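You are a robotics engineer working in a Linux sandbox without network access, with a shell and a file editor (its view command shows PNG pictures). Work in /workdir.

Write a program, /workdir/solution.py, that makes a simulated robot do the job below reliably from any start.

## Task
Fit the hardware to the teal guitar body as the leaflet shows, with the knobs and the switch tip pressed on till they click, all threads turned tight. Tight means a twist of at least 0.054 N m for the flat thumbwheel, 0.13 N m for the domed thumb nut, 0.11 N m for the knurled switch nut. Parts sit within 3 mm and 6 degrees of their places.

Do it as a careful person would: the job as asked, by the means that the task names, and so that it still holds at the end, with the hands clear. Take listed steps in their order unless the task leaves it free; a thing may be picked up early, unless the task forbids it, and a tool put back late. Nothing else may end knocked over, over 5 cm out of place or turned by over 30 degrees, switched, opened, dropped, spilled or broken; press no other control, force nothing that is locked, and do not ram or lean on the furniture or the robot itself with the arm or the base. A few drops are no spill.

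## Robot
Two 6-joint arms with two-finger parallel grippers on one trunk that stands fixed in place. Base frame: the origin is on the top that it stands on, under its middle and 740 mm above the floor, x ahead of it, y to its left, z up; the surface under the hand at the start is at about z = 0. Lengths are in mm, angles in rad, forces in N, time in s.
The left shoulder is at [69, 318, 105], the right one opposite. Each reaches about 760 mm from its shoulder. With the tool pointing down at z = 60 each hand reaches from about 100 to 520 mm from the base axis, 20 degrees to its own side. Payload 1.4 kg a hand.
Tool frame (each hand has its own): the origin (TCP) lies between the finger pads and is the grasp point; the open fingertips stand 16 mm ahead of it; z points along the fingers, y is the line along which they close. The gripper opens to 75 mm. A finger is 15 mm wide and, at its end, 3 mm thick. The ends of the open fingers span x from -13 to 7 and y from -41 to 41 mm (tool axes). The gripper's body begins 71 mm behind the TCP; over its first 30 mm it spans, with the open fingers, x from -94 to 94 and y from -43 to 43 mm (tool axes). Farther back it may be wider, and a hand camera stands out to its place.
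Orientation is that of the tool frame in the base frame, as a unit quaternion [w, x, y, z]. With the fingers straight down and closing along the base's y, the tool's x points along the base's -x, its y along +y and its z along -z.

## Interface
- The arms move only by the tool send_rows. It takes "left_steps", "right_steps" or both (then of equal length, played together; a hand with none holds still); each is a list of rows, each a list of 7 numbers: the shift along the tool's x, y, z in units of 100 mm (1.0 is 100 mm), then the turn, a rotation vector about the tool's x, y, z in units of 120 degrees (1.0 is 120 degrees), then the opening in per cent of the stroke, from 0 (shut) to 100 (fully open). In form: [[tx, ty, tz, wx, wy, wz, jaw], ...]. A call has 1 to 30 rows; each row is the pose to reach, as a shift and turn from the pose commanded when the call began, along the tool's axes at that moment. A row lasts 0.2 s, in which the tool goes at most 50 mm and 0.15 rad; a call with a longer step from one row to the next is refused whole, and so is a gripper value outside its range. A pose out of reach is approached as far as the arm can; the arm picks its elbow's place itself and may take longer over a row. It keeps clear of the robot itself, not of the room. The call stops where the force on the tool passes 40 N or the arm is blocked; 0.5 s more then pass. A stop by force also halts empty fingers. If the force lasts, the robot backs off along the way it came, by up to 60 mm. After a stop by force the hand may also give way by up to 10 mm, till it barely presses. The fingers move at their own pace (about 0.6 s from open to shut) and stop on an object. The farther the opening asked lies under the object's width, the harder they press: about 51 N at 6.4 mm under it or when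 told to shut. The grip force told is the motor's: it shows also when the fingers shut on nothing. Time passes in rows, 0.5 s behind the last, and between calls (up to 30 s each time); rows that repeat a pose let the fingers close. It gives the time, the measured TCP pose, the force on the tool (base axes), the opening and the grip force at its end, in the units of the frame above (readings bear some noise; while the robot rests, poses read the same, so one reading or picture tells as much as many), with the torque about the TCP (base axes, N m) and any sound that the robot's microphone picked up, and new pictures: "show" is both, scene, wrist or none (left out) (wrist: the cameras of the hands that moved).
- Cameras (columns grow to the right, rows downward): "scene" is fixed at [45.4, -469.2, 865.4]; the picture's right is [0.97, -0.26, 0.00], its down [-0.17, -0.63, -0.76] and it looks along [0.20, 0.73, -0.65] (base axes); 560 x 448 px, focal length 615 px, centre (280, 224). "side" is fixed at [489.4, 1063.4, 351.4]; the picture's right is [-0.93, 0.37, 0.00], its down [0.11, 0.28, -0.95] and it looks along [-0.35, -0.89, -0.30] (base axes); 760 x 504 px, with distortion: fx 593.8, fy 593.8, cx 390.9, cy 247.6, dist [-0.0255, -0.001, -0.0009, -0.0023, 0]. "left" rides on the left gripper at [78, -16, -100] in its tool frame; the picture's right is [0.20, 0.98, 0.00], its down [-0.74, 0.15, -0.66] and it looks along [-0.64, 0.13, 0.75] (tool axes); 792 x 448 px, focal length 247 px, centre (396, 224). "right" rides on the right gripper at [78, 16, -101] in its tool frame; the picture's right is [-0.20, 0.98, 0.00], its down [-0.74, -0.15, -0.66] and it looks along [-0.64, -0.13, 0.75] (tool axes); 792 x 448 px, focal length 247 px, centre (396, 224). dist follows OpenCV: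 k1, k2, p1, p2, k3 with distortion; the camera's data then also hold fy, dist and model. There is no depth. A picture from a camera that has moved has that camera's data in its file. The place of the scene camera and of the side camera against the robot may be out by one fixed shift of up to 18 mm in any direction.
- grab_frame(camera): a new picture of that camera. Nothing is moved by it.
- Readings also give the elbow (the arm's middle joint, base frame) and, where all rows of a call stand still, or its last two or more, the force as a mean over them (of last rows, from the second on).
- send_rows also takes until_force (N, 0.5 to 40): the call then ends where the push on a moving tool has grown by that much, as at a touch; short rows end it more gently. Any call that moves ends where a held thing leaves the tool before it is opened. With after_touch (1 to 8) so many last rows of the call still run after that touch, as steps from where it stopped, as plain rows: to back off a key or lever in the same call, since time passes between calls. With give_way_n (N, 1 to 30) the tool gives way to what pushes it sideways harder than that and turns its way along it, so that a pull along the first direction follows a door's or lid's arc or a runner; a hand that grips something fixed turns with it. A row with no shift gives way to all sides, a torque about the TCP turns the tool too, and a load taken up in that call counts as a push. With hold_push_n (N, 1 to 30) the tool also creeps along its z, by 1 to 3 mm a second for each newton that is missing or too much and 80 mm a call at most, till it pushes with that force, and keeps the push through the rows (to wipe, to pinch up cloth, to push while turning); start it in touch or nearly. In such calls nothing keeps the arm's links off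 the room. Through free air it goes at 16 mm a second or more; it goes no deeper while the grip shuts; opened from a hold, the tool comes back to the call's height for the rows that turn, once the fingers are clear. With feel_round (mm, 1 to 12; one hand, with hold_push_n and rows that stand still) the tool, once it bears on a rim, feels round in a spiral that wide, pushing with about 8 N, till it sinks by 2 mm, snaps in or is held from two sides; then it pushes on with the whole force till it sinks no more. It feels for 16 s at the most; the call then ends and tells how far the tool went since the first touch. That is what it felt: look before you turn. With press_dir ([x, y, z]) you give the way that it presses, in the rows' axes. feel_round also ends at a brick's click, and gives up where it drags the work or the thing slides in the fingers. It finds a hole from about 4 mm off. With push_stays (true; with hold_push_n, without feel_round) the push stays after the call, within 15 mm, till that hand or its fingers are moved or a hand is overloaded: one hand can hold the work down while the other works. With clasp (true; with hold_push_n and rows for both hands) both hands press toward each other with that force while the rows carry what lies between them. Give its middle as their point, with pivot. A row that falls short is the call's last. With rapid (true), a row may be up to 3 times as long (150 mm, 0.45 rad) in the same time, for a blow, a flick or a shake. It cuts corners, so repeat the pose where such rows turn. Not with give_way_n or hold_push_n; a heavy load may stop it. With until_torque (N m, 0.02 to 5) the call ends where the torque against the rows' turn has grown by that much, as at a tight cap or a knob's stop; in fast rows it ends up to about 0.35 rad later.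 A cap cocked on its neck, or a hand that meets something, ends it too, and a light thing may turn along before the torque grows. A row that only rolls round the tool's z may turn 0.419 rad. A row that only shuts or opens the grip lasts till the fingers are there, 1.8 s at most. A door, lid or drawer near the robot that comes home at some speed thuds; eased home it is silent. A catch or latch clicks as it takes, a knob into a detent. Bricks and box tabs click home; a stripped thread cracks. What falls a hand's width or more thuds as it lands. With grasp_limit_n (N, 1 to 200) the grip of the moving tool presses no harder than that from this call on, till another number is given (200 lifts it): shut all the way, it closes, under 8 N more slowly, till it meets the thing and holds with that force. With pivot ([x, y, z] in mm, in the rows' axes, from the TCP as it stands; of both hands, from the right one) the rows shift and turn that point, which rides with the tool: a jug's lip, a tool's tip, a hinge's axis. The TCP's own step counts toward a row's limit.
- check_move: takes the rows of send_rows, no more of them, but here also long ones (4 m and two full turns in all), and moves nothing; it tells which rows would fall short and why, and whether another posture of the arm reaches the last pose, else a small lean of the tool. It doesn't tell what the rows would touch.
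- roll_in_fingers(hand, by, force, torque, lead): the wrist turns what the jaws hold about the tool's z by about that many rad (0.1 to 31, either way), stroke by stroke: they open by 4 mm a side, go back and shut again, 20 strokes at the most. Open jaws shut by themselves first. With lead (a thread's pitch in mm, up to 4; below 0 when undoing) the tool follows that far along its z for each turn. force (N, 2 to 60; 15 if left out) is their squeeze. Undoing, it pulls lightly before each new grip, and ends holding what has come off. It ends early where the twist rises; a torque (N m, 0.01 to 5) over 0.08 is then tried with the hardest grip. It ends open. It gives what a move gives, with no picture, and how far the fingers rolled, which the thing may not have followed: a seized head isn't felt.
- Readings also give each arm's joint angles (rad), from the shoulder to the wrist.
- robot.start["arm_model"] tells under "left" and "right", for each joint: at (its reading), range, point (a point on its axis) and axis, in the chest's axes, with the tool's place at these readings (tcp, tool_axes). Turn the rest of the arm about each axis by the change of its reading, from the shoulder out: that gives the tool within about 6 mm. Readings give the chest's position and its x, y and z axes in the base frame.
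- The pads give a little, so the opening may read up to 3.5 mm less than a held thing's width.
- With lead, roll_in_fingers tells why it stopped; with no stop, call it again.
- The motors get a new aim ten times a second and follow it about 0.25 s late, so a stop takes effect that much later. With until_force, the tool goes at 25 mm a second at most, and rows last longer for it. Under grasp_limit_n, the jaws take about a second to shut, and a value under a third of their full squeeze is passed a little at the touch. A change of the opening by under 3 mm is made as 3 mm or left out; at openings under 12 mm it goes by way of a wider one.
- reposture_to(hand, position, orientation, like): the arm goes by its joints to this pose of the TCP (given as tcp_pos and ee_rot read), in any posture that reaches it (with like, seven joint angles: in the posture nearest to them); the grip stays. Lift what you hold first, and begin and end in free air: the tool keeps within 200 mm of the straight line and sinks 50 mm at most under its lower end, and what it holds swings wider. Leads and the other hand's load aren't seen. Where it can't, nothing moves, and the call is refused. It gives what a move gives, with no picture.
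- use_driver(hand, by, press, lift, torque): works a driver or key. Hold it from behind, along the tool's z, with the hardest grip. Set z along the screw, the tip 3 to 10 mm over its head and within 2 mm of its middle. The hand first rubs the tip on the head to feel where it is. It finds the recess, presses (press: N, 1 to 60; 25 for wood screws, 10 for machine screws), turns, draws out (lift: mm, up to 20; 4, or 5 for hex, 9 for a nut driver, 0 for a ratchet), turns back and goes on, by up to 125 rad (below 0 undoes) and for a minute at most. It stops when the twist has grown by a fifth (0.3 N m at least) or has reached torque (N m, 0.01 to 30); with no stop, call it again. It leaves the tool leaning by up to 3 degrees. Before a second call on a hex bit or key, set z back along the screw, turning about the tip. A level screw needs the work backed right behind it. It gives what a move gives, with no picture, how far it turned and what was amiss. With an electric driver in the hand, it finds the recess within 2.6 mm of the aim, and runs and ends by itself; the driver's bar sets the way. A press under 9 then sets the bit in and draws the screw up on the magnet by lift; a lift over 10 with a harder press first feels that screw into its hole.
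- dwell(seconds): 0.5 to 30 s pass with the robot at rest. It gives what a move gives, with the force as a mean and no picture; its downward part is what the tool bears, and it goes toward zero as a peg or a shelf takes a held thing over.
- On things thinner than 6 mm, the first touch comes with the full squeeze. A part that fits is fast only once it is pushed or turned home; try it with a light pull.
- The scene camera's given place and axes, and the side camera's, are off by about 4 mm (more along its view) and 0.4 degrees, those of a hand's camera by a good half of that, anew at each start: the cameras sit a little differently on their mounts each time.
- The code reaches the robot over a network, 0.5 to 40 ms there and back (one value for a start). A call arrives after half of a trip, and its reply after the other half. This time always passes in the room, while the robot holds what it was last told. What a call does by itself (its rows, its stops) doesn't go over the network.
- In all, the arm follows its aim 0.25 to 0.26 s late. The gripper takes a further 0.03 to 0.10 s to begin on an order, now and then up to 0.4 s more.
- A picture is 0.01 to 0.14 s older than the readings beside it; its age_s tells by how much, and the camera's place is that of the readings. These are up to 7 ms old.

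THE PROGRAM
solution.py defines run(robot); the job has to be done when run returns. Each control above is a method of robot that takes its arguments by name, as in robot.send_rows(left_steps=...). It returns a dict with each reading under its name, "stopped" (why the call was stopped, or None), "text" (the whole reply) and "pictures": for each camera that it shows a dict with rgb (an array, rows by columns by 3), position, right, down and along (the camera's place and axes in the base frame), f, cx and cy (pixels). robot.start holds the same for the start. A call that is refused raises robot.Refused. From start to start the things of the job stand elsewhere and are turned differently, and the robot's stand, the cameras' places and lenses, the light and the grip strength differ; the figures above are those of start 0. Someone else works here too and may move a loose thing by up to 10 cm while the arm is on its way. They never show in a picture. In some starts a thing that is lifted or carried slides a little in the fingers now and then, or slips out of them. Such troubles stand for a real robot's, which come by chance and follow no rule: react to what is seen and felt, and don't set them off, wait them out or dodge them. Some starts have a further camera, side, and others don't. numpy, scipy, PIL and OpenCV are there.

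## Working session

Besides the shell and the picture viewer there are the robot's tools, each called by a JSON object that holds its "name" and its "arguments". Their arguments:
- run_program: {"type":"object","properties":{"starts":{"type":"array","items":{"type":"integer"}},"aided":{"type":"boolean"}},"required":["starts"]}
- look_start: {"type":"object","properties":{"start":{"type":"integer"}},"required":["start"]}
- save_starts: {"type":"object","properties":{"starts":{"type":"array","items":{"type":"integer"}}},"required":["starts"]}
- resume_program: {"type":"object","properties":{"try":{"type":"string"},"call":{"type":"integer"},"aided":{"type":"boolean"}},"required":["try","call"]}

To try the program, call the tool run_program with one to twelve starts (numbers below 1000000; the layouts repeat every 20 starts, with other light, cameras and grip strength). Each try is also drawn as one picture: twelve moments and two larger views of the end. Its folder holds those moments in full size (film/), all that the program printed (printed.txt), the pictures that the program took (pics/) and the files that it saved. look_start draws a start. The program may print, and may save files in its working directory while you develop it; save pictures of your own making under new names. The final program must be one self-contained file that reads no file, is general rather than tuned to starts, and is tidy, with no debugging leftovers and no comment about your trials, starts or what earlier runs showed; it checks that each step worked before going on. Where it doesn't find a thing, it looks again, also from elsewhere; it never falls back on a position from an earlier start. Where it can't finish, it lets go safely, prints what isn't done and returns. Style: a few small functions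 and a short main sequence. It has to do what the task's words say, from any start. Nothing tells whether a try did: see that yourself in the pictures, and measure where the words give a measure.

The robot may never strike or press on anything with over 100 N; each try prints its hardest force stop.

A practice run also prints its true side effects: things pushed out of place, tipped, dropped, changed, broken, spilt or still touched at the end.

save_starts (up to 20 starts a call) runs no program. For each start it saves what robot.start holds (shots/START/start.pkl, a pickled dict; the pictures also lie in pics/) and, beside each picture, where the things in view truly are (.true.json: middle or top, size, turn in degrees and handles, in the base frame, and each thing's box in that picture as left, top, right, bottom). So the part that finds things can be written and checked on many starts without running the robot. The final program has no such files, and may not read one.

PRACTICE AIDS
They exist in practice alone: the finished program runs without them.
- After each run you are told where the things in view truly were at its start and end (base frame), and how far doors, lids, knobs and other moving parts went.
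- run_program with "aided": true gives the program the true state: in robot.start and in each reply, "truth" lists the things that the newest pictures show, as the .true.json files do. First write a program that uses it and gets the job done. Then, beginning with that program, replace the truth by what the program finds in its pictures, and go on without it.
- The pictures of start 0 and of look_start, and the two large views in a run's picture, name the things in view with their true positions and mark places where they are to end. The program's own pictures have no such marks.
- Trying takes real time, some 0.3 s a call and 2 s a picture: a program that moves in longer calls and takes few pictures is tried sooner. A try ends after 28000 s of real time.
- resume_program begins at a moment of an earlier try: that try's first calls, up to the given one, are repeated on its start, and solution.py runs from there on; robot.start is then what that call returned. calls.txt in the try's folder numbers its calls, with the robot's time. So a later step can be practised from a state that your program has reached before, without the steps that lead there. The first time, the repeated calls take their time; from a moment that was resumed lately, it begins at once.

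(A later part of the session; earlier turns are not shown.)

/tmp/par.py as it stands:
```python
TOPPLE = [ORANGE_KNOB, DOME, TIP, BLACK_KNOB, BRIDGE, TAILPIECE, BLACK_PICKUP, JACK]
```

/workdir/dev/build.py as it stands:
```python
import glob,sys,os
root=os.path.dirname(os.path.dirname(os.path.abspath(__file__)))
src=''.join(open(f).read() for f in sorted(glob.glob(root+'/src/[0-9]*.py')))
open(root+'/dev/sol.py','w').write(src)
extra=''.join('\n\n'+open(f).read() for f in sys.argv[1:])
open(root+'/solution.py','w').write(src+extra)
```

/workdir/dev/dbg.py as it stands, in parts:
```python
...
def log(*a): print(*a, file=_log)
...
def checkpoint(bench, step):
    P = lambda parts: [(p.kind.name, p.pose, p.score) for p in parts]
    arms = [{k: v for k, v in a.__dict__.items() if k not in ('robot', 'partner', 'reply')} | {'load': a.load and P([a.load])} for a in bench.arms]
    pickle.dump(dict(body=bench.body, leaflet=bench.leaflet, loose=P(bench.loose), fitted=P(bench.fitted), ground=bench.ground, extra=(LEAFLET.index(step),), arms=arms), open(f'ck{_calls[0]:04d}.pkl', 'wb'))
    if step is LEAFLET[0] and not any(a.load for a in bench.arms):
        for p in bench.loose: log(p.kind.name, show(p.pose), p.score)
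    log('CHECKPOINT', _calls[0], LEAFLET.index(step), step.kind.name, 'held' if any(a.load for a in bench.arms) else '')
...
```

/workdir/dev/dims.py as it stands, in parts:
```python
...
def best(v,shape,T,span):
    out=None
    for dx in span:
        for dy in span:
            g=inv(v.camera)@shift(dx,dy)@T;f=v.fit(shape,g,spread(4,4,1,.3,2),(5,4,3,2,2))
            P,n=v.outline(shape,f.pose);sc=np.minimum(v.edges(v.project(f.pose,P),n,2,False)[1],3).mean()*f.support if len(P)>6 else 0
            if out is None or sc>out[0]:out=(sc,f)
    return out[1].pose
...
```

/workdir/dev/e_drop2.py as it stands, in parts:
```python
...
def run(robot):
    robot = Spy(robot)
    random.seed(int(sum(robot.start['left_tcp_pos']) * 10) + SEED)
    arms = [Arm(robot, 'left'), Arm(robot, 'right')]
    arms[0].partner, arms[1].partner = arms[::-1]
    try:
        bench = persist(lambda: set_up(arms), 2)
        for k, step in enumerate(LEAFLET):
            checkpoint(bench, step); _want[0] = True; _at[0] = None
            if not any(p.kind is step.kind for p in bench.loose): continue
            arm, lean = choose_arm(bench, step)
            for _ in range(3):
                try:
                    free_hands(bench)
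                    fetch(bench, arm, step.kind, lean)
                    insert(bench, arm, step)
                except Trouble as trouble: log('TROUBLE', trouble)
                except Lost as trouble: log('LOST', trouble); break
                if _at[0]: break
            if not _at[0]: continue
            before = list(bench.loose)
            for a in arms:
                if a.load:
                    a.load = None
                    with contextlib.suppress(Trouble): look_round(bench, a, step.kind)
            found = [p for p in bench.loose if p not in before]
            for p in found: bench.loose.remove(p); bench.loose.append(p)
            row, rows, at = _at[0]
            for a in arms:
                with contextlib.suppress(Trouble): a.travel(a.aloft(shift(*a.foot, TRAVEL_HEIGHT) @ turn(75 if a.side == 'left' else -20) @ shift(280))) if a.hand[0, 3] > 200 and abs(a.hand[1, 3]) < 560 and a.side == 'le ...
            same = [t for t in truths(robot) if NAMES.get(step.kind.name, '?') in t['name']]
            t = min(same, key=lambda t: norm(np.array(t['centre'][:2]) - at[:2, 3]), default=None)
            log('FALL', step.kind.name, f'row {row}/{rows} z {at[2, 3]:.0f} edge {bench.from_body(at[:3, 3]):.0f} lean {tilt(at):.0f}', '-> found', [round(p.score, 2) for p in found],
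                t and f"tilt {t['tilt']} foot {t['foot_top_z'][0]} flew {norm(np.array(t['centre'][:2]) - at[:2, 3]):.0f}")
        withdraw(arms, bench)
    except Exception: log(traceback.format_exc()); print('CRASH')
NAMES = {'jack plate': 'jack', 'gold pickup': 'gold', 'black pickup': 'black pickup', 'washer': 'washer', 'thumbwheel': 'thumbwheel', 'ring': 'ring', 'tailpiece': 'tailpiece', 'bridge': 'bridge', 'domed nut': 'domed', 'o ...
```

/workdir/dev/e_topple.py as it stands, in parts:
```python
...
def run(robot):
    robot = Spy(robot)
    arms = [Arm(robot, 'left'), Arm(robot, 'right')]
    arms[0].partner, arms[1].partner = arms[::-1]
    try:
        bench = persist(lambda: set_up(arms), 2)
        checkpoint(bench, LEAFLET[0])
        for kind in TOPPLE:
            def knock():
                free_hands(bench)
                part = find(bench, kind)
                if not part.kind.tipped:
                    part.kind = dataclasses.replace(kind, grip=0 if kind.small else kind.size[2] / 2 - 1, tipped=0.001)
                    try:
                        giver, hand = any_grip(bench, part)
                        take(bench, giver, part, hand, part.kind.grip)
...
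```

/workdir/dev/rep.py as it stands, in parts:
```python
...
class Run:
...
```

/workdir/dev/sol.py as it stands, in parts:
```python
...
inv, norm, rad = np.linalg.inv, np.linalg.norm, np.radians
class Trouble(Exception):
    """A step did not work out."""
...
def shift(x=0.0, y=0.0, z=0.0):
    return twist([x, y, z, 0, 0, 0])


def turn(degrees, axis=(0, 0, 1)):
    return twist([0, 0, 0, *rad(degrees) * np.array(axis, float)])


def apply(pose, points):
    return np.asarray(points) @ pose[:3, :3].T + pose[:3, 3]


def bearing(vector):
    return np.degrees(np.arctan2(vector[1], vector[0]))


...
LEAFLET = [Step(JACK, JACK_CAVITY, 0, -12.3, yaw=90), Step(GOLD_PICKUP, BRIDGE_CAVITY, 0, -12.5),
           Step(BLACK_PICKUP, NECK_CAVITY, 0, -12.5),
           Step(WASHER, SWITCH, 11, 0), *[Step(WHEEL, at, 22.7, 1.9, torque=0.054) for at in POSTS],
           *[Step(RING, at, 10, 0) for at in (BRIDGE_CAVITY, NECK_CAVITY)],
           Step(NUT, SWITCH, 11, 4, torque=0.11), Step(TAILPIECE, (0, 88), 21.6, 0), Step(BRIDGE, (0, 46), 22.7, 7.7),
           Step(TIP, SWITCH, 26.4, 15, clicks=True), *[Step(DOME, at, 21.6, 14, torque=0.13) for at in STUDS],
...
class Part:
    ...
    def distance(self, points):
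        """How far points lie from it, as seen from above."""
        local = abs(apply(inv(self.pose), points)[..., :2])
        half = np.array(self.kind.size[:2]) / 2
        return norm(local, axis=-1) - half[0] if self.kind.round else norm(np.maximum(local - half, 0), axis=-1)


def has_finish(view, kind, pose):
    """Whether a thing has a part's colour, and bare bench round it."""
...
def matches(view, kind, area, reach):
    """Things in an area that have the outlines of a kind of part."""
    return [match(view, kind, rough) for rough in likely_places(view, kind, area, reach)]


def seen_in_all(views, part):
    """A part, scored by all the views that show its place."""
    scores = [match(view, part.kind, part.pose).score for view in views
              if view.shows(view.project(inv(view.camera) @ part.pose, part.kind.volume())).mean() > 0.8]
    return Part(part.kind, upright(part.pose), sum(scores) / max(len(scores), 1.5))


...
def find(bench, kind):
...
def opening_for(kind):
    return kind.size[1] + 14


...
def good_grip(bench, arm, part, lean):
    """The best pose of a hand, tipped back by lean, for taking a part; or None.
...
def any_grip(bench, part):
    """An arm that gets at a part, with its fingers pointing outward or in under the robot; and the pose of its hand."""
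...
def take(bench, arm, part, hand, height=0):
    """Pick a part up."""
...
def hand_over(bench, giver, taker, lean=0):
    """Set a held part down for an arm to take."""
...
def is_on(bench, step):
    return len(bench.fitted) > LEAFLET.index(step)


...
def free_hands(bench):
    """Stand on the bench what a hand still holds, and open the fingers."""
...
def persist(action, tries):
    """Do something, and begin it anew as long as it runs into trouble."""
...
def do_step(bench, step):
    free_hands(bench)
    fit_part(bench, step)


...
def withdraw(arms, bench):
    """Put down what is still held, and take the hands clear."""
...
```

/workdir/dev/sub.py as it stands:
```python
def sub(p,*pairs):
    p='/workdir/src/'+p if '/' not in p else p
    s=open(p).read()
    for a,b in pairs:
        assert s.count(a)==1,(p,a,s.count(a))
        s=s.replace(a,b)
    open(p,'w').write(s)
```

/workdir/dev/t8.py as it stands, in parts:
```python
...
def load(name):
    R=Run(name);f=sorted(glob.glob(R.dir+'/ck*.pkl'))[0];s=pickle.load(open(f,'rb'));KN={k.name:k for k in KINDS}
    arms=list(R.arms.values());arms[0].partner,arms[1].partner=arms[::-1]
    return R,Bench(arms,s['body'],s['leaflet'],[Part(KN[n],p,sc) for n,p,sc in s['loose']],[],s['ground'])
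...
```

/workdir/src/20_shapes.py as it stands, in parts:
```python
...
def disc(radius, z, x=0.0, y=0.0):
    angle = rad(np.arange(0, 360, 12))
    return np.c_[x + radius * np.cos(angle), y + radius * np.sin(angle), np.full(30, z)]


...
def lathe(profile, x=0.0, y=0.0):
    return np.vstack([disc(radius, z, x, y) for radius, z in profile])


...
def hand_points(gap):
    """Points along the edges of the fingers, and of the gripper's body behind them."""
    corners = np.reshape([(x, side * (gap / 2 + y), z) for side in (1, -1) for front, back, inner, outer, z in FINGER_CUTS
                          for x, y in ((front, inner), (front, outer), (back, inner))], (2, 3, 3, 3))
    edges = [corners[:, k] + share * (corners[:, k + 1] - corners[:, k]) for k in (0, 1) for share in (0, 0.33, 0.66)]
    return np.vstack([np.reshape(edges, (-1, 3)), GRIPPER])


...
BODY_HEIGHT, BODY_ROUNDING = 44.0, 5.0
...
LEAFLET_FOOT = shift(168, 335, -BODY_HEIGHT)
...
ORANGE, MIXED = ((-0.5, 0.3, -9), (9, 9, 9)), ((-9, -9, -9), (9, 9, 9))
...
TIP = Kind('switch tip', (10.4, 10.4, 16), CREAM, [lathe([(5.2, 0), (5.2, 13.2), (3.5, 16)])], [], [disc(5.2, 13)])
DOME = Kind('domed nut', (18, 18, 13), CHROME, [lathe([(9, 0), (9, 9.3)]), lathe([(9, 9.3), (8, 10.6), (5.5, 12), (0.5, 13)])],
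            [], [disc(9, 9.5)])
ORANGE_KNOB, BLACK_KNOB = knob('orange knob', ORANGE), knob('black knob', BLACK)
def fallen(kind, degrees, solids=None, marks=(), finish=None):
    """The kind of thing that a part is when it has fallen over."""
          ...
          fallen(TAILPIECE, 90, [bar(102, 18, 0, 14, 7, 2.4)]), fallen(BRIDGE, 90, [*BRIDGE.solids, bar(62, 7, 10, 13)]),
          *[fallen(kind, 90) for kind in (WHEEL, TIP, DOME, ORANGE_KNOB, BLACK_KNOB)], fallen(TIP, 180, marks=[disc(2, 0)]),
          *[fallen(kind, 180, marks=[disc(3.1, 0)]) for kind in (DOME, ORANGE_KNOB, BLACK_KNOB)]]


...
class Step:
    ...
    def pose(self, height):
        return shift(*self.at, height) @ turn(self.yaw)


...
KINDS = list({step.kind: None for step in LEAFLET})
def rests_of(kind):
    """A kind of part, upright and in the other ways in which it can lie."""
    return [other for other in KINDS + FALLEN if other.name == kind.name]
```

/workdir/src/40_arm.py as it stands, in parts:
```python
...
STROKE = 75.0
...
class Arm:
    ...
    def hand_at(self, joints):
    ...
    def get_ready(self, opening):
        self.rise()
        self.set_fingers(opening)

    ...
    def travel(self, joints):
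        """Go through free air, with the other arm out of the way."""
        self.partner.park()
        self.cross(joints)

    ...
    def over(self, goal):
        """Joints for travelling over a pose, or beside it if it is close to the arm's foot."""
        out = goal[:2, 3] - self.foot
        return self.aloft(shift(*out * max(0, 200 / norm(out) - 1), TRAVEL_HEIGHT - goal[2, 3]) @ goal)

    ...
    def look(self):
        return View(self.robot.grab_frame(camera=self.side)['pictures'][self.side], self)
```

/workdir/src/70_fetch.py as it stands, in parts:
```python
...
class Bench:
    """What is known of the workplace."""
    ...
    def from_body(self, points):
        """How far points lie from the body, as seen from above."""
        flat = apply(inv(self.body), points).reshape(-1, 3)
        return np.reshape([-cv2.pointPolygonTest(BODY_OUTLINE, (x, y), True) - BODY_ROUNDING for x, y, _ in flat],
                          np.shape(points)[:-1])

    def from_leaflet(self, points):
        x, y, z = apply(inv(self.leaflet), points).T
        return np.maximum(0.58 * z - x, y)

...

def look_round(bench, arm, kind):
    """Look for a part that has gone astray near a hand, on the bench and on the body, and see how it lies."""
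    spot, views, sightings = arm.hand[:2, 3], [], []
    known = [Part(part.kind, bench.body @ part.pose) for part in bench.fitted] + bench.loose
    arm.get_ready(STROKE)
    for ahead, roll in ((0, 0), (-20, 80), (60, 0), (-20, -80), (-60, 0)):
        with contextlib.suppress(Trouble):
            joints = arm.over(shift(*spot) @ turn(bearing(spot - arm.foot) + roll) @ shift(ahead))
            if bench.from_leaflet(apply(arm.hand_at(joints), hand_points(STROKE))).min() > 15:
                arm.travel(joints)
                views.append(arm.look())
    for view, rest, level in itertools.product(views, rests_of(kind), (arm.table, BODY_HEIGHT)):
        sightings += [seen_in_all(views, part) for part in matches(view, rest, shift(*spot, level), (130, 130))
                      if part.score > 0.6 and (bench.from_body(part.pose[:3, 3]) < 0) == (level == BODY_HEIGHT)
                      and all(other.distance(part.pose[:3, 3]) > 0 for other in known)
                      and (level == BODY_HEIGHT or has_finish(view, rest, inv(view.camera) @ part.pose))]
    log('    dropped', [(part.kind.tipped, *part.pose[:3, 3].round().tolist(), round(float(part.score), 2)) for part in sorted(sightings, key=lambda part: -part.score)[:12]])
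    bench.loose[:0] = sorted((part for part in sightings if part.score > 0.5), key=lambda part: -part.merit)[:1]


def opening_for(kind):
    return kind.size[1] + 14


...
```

View /workdir/view/a.jpg

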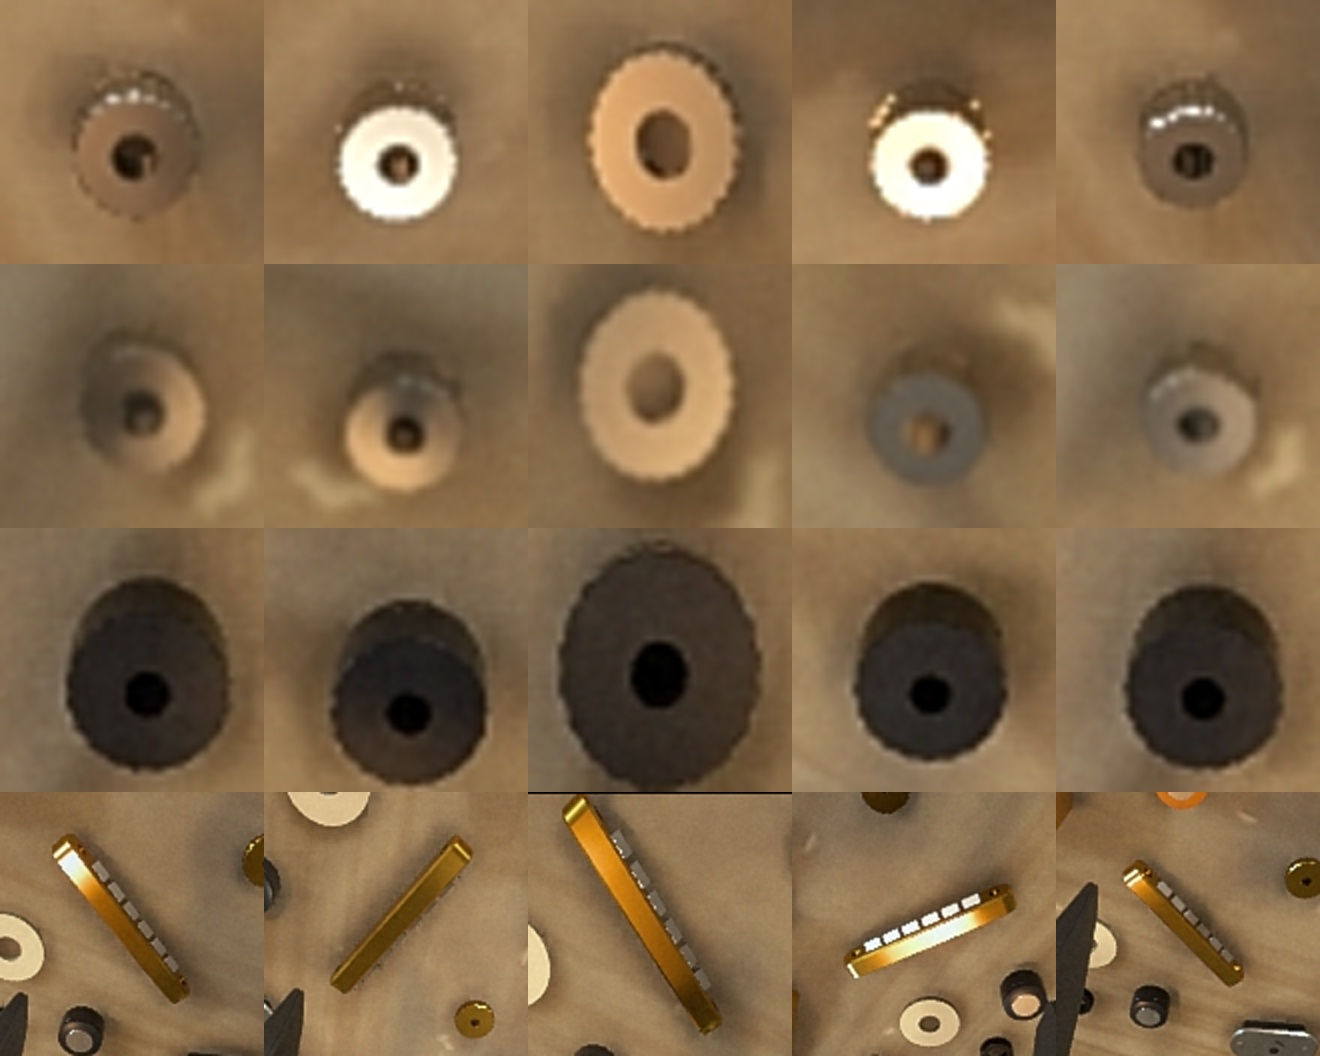

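```bash
cd /workdir/dev; cat > ed.py <<'EOF'
from sub import sub
S=lambda f:open('../src/'+f).read()
def between(f,a,b=None): s=S(f);i=s.index(a);return s[i:s.index(b,i) if b else None]
sub('20_shapes.py',
("""fallen(TIP, 180, marks=[disc(2, 0)]),
          *[fallen(kind, 180, marks=[disc(3.1, 0)]) for kind in (DOME, ORANGE_KNOB, BLACK_KNOB)]]""",
"""fallen(TIP, 180, marks=[disc(2, 0)]),
          fallen(DOME, 180, [lathe([(9, 0), (9, 1)]), disc(0.1, 13)], [disc(2.9, 0)], MIXED),
          *[fallen(kind, 180, marks=[disc(3.1, 0)]) for kind in (ORANGE_KNOB, BLACK_KNOB)]]"""))
sub('70_fetch.py',
(between('70_fetch.py','def look_round','def opening_for'),
'''def strays(bench, views, kind, area):
    """Parts of a kind that some views show in an area, on the bench or on the body, however they lie."""
    known = [Part(part.kind, bench.body @ part.pose) for part in bench.fitted] + bench.loose
    for view, rest, on_body in itertools.product(views, rests_of(kind), (False, True)):
        for part in matches(view, rest, shift(*area[:2, 3], BODY_HEIGHT) if on_body else area, (130, 130)):
            if (part.score > 0.6 and (bench.from_body(part.pose[:3, 3]) < 0) == on_body
                    and all(other.distance(part.pose[:3, 3]) > 0 for other in known)
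                    and (on_body or has_finish(view, rest, inv(view.camera) @ part.pose))):
                yield seen_in_all(views, part)


def look_round(bench, arm, kind):
    """Look from several sides for a part that has gone astray near a hand."""
    area, views = shift(*arm.hand[:2, 3], arm.table), []
    arm.get_ready(STROKE)
    for ahead, roll in ((0, 0), (-20, 80), (60, 0), (-20, -80), (-60, 0)):
        with contextlib.suppress(Trouble):
            joints = arm.over(area @ turn(bearing(area[:2, 3] - arm.foot) + roll) @ shift(ahead))
            if bench.from_leaflet(apply(arm.hand_at(joints), hand_points(STROKE))).min() > 15:
                arm.travel(joints)
                views.append(arm.look())
    found = sorted((part for part in strays(bench, views, kind, area) if part.score > 0.5), key=lambda part: -part.merit)
    log('    dropped', [(part.kind.tipped, *part.pose[:3, 3].round().tolist(), round(float(part.score), 2)) for part in found[:12]])
    bench.loose[:0] = found[:1]


'''))
EOF
python3 ed.py; python3 build.py; cat > evlr.py <<'EOF'
# replay the saved look_round sets: best score of each rest, against the true tilt
from rep import *
KN={k.name:k for k in KINDS}
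for d in sorted(x for r in sys.argv[1].split() for x in glob.glob('../runs/'+r+'_*')):
    R=Run(d.split('/')[-1]);last=None
    for f in sorted(glob.glob(d+'/lr*.pkl')):
        s=pickle.load(open(f,'rb'));kind=KN[s['kind']]
        if sys.argv[2:] and not any(a in kind.name for a in sys.argv[2:]): continue
        b=Bench(list(R.arms.values()),s['body'],s['body']@LEAFLET_FOOT,[Part(KN[n],p) for n,p in s['known']])
        views=[R.view(k) for k in range(s['views'][0],s['views'][1]+1)]
        found=list(strays(b,views,kind,shift(*s['spot'],s['table'])));best=max(found,key=lambda p:p.merit,default=None)
        tr=min(s['truth'],key=lambda t:norm(t['centre'][:2]-(best.place if best else s['spot'])),default=None)
        print(d[8:],s['views'][0],kind.name,'true',tr and tr['tilt'],'->',best and best.kind.tipped,{r.tipped:round(float(max([p.score for p in found if p.kind is r],default=0)),2) for r in rests_of(kind)},flush=True)
EOF
python3 evlr.py 041 > /tmp/a.txt & python3 evlr.py 042 > /tmp/b.txt; wait; cat /tmp/a.txt /tmp/b.txt
```

```text
041_start100 33 orange knob true 0 -> 0 {0: 0.92, 90: 0.71, 180: 0.49}
041_start100 43 gold pickup true 90 -> 90 {0: 0.0, 90: 0.94, 180: 0.43}
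041_start100 50 gold pickup true 0 -> 0 {0: 0.86, 90: 0.0, 180: 0.96}
041_start100 57 gold pickup true 90 -> 90 {0: 0.0, 90: 0.92, 180: 0.56}
041_start100 64 gold pickup true 0 -> 0 {0: 0.89, 90: 0.0, 180: 0.96}
041_start100 75 tailpiece true 0 -> 0 {0: 0.84, 90: 0.75}
041_start105 74 orange knob true 90 -> 90 {0: 0.0, 90: 0.77, 180: 0.0}
041_start105 84 orange knob true 90 -> 90 {0: 0.0, 90: 0.79, 180: 0.0}
041_start105 91 gold pickup true 0 -> 0 {0: 0.91, 90: 0.0, 180: 0.97}
041_start105 101 tailpiece true 0 -> 0 {0: 0.8, 90: 0.8}
041_start105 111 bridge true 0 -> 0 {0: 0.91, 90: 0.83}
041_start105 121 domed nut true 0 -> 0 {0: 0.89, 90: 0.0, 180: 0.36}
041_start105 131 black knob true 0 -> 0 {0: 0.94, 90: 0.59, 180: 0.36}
041_start105 141 black pickup true 0 -> None {0: 0.0, 90: 0.0, 180: 0.0}
041_start105 168 jack plate true 0 -> 0 {0: 0.9, 67: 0.0}
041_start105 198 switch tip true 0 -> 0 {0: 0.84, 90: 0.23, 180: 0.7}
041_start105 206 switch tip true 180 -> 90 {0: 0.0, 90: 0.93, 180: 0.0}
041_start105 213 switch tip true 180 -> 90 {0: 0.0, 90: 0.92, 180: 0.0}
041_start105 220 switch tip true 0 -> 90 {0: 0.37, 90: 0.92, 180: 0.0}
041_start105 227 switch tip true 0 -> 90 {0: 0.34, 90: 0.92, 180: 0.0}
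041_start105 234 switch tip true 0 -> 90 {0: 0.28, 90: 0.93, 180: 0.0}
041_start105 241 switch tip true 0 -> 90 {0: 0.36, 90: 0.92, 180: 0.0}
041_start105 248 switch tip true 0 -> 90 {0: 0.37, 90: 0.91, 180: 0.0}
041_start105 255 switch tip true 0 -> 90 {0: 0.35, 90: 0.92, 180: 0.0}
041_start105 262 switch tip true 0 -> 90 {0: 0.31, 90: 0.92, 180: 0.0}
041_start105 269 switch tip true 0 -> 90 {0: 0.36, 90: 0.91, 180: 0.0}
041_start105 276 switch tip true 0 -> 90 {0: 0.31, 90: 0.91, 180: 0.0}
041_start105 283 switch tip true 0 -> 90 {0: 0.31, 90: 0.92, 180: 0.0}
041_start105 290 switch tip true 0 -> 90 {0: 0.38, 90: 0.92, 180: 0.0}
042_start104 32 orange knob true 0 -> 0 {0: 0.7, 90: 0.0, 180: 0.42}
042_start104 40 orange knob true 90 -> 90 {0: 0.55, 90: 0.92, 180: 0.0}
042_start104 48 orange knob true 90 -> 90 {0: 0.55, 90: 0.95, 180: 0.0}
042_start104 54 orange knob true 90 -> 90 {0: 0.54, 90: 0.92, 180: 0.0}
042_start104 60 orange knob true 90 -> 90 {0: 0.64, 90: 0.96, 180: 0.39}
042_start104 68 domed nut true 180 -> 180 {0: 0.81, 90: 0.58, 180: 0.86}
042_start104 77 switch tip true None -> 0 {0: 0.87, 90: 0.51, 180: 0.63}
042_start104 84 switch tip true None -> 90 {0: 0.43, 90: 0.92, 180: 0.0}
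042_start104 91 switch tip true None -> 0 {0: 0.88, 90: 0.42, 180: 0.57}
042_start104 101 black knob true 90 -> 90 {0: 0.0, 90: 0.85, 180: 0.0}
042_start104 108 black knob true 90 -> 90 {0: 0.5, 90: 0.89, 180: 0.0}
042_start104 114 black knob true 90 -> 90 {0: 0.49, 90: 0.86, 180: 0.0}
042_start104 121 black knob true 180 -> 180 {0: 0.0, 90: 0.6, 180: 0.94}
042_start104 129 black knob true 90 -> 90 {0: 0.0, 90: 0.93, 180: 0.0}
042_start104 135 black knob true 90 -> 90 {0: 0.0, 90: 0.92, 180: 0.0}
042_start104 142 bridge true 90 -> 90 {0: 0.53, 90: 0.8}
042_start104 149 bridge true 0 -> 0 {0: 0.77, 90: 0.85}
042_start104 159 tailpiece true 0 -> 0 {0: 0.87, 90: 0.75}
042_start104 166 tailpiece true 0 -> 0 {0: 0.87, 90: 0.72}
042_start104 176 black pickup true 0 -> 0 {0: 0.83, 90: 0.0, 180: 0.0}
042_start104 186 jack plate true 0 -> 0 {0: 0.86, 67: 0.0}
042_start133 33 orange knob true 90 -> 90 {0: 0.0, 90: 0.91, 180: 0.0}
042_start133 39 orange knob true 90 -> 90 {0: 0.48, 90: 0.93, 180: 0.0}
042_start133 46 orange knob true 0 -> 0 {0: 0.96, 90: 0.68, 180: 0.53}
042_start133 56 domed nut true 180 -> 180 {0: 0.81, 90: 0.53, 180: 0.85}
042_start133 66 switch tip true None -> 0 {0: 0.88, 90: 0.48, 180: 0.7}
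042_start133 75 black knob true 0 -> 0 {0: 0.93, 90: 0.59, 180: 0.0}
042_start133 82 black knob true 90 -> 90 {0: 0.58, 90: 0.88, 180: 0.39}
042_start133 89 black knob true 90 -> 90 {0: 0.6, 90: 0.92, 180: 0.0}
042_start133 96 black knob true 90 -> 90 {0: 0.61, 90: 0.89, 180: 0.0}
042_start133 103 black knob true 90 -> 90 {0: 0.57, 90: 0.9, 180: 0.0}
042_start133 110 black knob true 90 -> 90 {0: 0.58, 90: 0.88, 180: 0.0}
042_start133 120 black knob true 90 -> 90 {0: 0.61, 90: 0.89, 180: 0.0}
042_start133 127 bridge true 0 -> 0 {0: 0.87, 90: 0.9}
042_start133 135 tailpiece true 0 -> 0 {0: 0.52, 90: 0.4}
042_start133 142 tailpiece true 0 -> 0 {0: 0.74, 90: 0.68}
042_start133 149 tailpiece true 0 -> 0 {0: 0.95, 90: 0.79}
```

```bash
cd /workdir/dev; python3 - <<'EOF'
s=open('e_topple.py').read()
s=s[:s.index("        for kind in TOPPLE:")]+'''        for k, step in enumerate(LEAFLET):
            kind = step.kind
            checkpoint(bench, step)
            def knock():
                free_hands(bench)
                part = find(bench, kind)
                if not part.kind.tipped:
                    part.kind = dataclasses.replace(kind, grip=0 if kind.small else kind.size[2] / 2 - 1, tipped=0.001)
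                    try:
                        arms[0].get_ready(opening_for(kind))
                        giver, hand = arms[0], good_grip(bench, arms[0], part, 0)
                        if hand is None: giver, hand = any_grip(bench, part)
                        take(bench, giver, part, hand, part.kind.grip)
                    finally:
                        part.kind = kind
                    hand_over(bench, giver, arms[0])
                    if not find(bench, kind).kind.tipped: raise Trouble('still upright')
            if k in TOPPLE[int(sum(robot.start['left_tcp_pos'])) % len(TOPPLE)]:
                log('KNOCK', kind.name)
                with contextlib.suppress(Lost): persist(knock, 2)
            try:
                persist(lambda: do_step(bench, step), 4)
                log('RESULT', kind.name, 'ok')
            except Lost as reason:
                log('RESULT', kind.name, 'LOST', reason)
                if not is_on(bench, step): bench.fitted.append(Part(step.kind, step.pose(step.seat)))
        withdraw(arms, bench)
    except Exception: log(traceback.format_exc()); print('CRASH')
'''
open('e_topple.py','w').write(s)
EOF
echo "TOPPLE = [[0, 2, 9, 11, 12, 14, 16], [1, 10, 11, 13, 15, 17]]" > /tmp/par.py; python3 build.py dbg.py /tmp/par.py e_topple.py
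```

```text
(no output)
```

{"name": "run_program", "arguments": {"starts": [133,104,112,116], "aided": true}}

```text
start 133: the program ran to its end; ended at 2465 s after 4419 calls; force stops 0; side effects: none; picture: runs/043_start133/film.png
truly, at the start (base frame, mm): open black pickup middle [148.0, 227.0, 13.0], turned 12.0 degrees; cream pickup ring middle [377.0, 322.0, 4.0], turned -11.0 degrees; covered gold pickup middle [261.0, 321.0, 13.0], turned 0.0 degrees; cream pickup ring middle [474.0, 318.0, 4.0], turned -1.0 degrees; saddle bridge middle [476.0, 449.0, 7.0], turned -19.0 degrees; tailpiece middle [591.0, 473.0, 7.0], turned 10.0 degrees; jack plate middle [369.0, 520.0, 9.0], turned -85.0 degrees; cream switch washer middle [301.0, 425.0, 2.0], turned -92.0 degrees; flat thumbwheel middle [147.0, 397.0, 3.0], turned -101.0 degrees; domed thumb nut middle [261.0, 511.0, 7.0], turned -60.0 degrees; flat thumbwheel middle [178.0, 471.0, 3.0], turned -75.0 degrees; domed thumb nut middle [313.0, 367.0, 7.0], turned -75.0 degrees; black knob middle [423.0, 522.0, 8.0], turned -119.0 degrees; black knob middle [310.0, 503.0, 8.0], turned -104.0 degrees; orange knob middle [171.0, 319.0, 8.0], turned -87.0 degrees; orange knob middle [240.0, 419.0, 8.0], turned -100.0 degrees
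truly, at the end (base frame, mm): open black pickup middle [345.0, -10.0, 42.0], turned 90.0 degrees; cream pickup ring middle [344.0, 66.0, 47.0], turned -91.0 degrees; covered gold pickup middle [344.0, 66.0, 42.0], turned -90.0 degrees; cream pickup ring middle [345.0, -10.0, 47.0], turned 90.0 degrees; saddle bridge middle [344.0, 111.0, 58.0], turned -90.0 degrees; tailpiece middle [344.0, 153.0, 50.0], turned 90.0 degrees; jack plate middle [267.0, 33.0, 40.0], turned 89.0 degrees; cream switch washer middle [416.0, -24.0, 45.0], turned 101.0 degrees; flat thumbwheel middle [308.0, 111.0, 48.0], turned 61.0 degrees; domed thumb nut middle [304.0, 153.0, 63.0], turned -121.0 degrees; flat thumbwheel middle [382.0, 111.0, 48.0], turned 103.0 degrees; domed thumb nut middle [132.0, 121.0, 9.0], turned 112.0 degrees; black knob middle [423.0, 522.0, 8.0], turned -119.0 degrees; black knob middle [310.0, 503.0, 8.0], turned -104.0 degrees; orange knob middle [235.0, 91.0, 52.0], turned 82.0 degrees; orange knob middle [244.0, 423.0, 8.0], turned -98.0 degrees

start 104: the program ran to its end; ended at 2879 s after 8379 calls; force stops 1, the hardest at 40 N; side effects: none; picture: runs/043_start104/film.png
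truly, at the start (base frame, mm): open black pickup middle [138.0, 200.0, 13.0], turned -27.0 degrees; cream pickup ring middle [365.0, 208.0, 4.0], turned -11.0 degrees; covered gold pickup middle [286.0, 235.0, 13.0], turned 19.0 degrees; cream pickup ring middle [453.0, 217.0, 4.0], turned -12.0 degrees; saddle bridge middle [436.0, 411.0, 7.0], turned 3.0 degrees; tailpiece middle [527.0, 359.0, 7.0], turned 19.0 degrees; jack plate middle [387.0, 425.0, 9.0], turned -72.0 degrees; cream switch washer middle [364.0, 296.0, 2.0], turned -95.0 degrees; flat thumbwheel middle [278.0, 389.0, 3.0], turned -93.0 degrees; domed thumb nut middle [148.0, 370.0, 7.0], turned -81.0 degrees; flat thumbwheel middle [133.0, 323.0, 3.0], turned -66.0 degrees; domed thumb nut middle [221.0, 238.0, 7.0], turned -62.0 degrees; black knob middle [198.0, 368.0, 8.0], turned -54.0 degrees; black knob middle [393.0, 343.0, 8.0], turned -93.0 degrees; orange knob middle [211.0, 301.0, 8.0], turned -84.0 degrees; orange knob middle [254.0, 316.0, 8.0], turned -95.0 degrees
truly, at the end (base frame, mm): open black pickup middle [345.0, -112.0, 42.0], turned 90.0 degrees; cream pickup ring middle [344.0, -35.0, 47.0], turned -90.0 degrees; covered gold pickup middle [345.0, -35.0, 42.0], turned 90.0 degrees; cream pickup ring middle [345.0, -112.0, 47.0], turned 90.0 degrees; saddle bridge middle [345.0, 11.0, 58.0], turned -90.0 degrees; tailpiece middle [345.0, 53.0, 50.0], turned 90.0 degrees; jack plate middle [267.0, -68.0, 40.0], turned 89.0 degrees; cream switch washer middle [417.0, -124.0, 45.0], turned 177.0 degrees; flat thumbwheel middle [308.0, 11.0, 48.0], turned 97.0 degrees; domed thumb nut middle [305.0, 53.0, 63.0], turned -173.0 degrees; flat thumbwheel middle [382.0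, 11.0, 48.0], turned -124.0 degrees; domed thumb nut middle [368.0, 33.0, 50.0], turned -13.0 degrees; black knob middle [229.0, 49.0, 52.0], turned 105.0 degrees; black knob middle [241.0, 170.0, 8.0], turned -44.0 degrees; orange knob middle [265.0, 23.0, 52.0], turned 51.0 degrees; orange knob middle [235.0, -9.0, 52.0], turned -53.0 degrees

start 112: the program ran to its end; ended at 4189 s after 12232 calls; force stops 0; side effects: hw knob1 is still touched; picture: runs/043_start112/film.png
truly, at the start (base frame, mm): open black pickup middle [150.0, 45.0, 13.0], turned -4.0 degrees; cream pickup ring middle [384.0, 128.0, 4.0], turned -7.0 degrees; covered gold pickup middle [252.0, 134.0, 13.0], turned 1.0 degrees; cream pickup ring middle [463.0, 147.0, 4.0], turned 7.0 degrees; saddle bridge middle [481.0, 265.0, 7.0], turned 27.0 degrees; tailpiece middle [548.0, 297.0, 7.0], turned -10.0 degrees; jack plate middle [384.0, 293.0, 9.0], turned -96.0 degrees; cream switch washer middle [331.0, 233.0, 2.0], turned -94.0 degrees; flat thumbwheel middle [233.0, 321.0, 3.0], turned -100.0 degrees; domed thumb nut middle [157.0, 312.0, 7.0], turned -118.0 degrees; flat thumbwheel middle [115.0, 171.0, 3.0], turned -82.0 degrees; domed thumb nut middle [176.0, 231.0, 7.0], turned -114.0 degrees; black knob middle [335.0, 341.0, 8.0], turned -76.0 degrees; black knob middle [381.0, 222.0, 8.0], turned -95.0 degrees; orange knob middle [271.0, 274.0, 8.0], turned -96.0 degrees; orange knob middle [197.0, 129.0, 8.0], turned -79.0 degrees
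truly, at the end (base frame, mm):

start 116: the program ran to its end; ended at 2667 s after 2326 calls; force stops 0; side effects: hw knob1 is still touched; picture: runs/043_start116/film.png
truly, at the start (base frame, mm): open black pickup middle [218.0, 329.0, 13.0], turned -23.0 degrees; cream pickup ring middle [392.0, 322.0, 4.0], turned 1.0 degrees; covered gold pickup middle [303.0, 325.0, 13.0], turned -16.0 degrees; cream pickup ring middle [467.0, 317.0, 4.0], turned 16.0 degrees; saddle bridge middle [474.0, 466.0, 7.0], turned -12.0 degrees; tailpiece middle [527.0, 496.0, 7.0], turned 14.0 degrees; jack plate middle [426.0, 514.0, 9.0], turned -97.0 degrees; cream switch washer middle [336.0, 430.0, 2.0], turned -96.0 degrees; flat thumbwheel middle [157.0, 445.0, 3.0], turned -118.0 degrees; domed thumb nut middle [265.0, 543.0, 7.0], turned -84.0 degrees; flat thumbwheel middle [82.0, 440.0, 3.0], turned -118.0 degrees; domed thumb nut middle [397.0, 455.0, 7.0], turned -65.0 degrees; black knob middle [187.0, 503.0, 8.0], turned -119.0 degrees; black knob middle [264.0, 493.0, 8.0], turned -55.0 degrees; orange knob middle [225.0, 409.0, 8.0], turned -84.0 degrees; orange knob middle [273.0, 428.0, 8.0], turned -60.0 degrees
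truly, at the end (base frame, mm): open black pickup middle [345.0, -11.0, 42.0], turned -90.0 degrees; cream pickup ring middle [345.0, 64.0, 47.0], turned -90.0 degrees; covered gold pickup middle [345.0, 65.0, 42.0], turned -90.0 degrees; cream pickup ring middle [344.0, -11.0, 47.0], turned 90.0 degrees; saddle bridge middle [345.0, 111.0, 58.0], turned -90.0 degrees; tailpiece middle [346.0, 153.0, 50.0], turned -90.0 degrees; jack plate middle [267.0, 33.0, 40.0], turned 89.0 degrees; cream switch washer middle [417.0, -24.0, 45.0], turned 127.0 degrees; flat thumbwheel middle [308.0, 111.0, 48.0], turned -93.0 degrees; domed thumb nut middle [150.0, 138.0, 9.0], turned 178.0 degrees; flat thumbwheel middle [382.0, 111.0, 48.0], turned -140.0 degrees; domed thumb nut middle [304.0, 153.0, 63.0], turned -105.0 degrees; black knob middle [229.0, 149.0, 52.0], turned 147.0 degrees; black knob middle [181.0, 434.0, 111.0], turned -46.0 degrees; orange knob middle [235.0, 91.0, 52.0], turned -64.0 degrees; orange knob middle [147.0, 120.0, 12.0], turned -114.0 degrees
```

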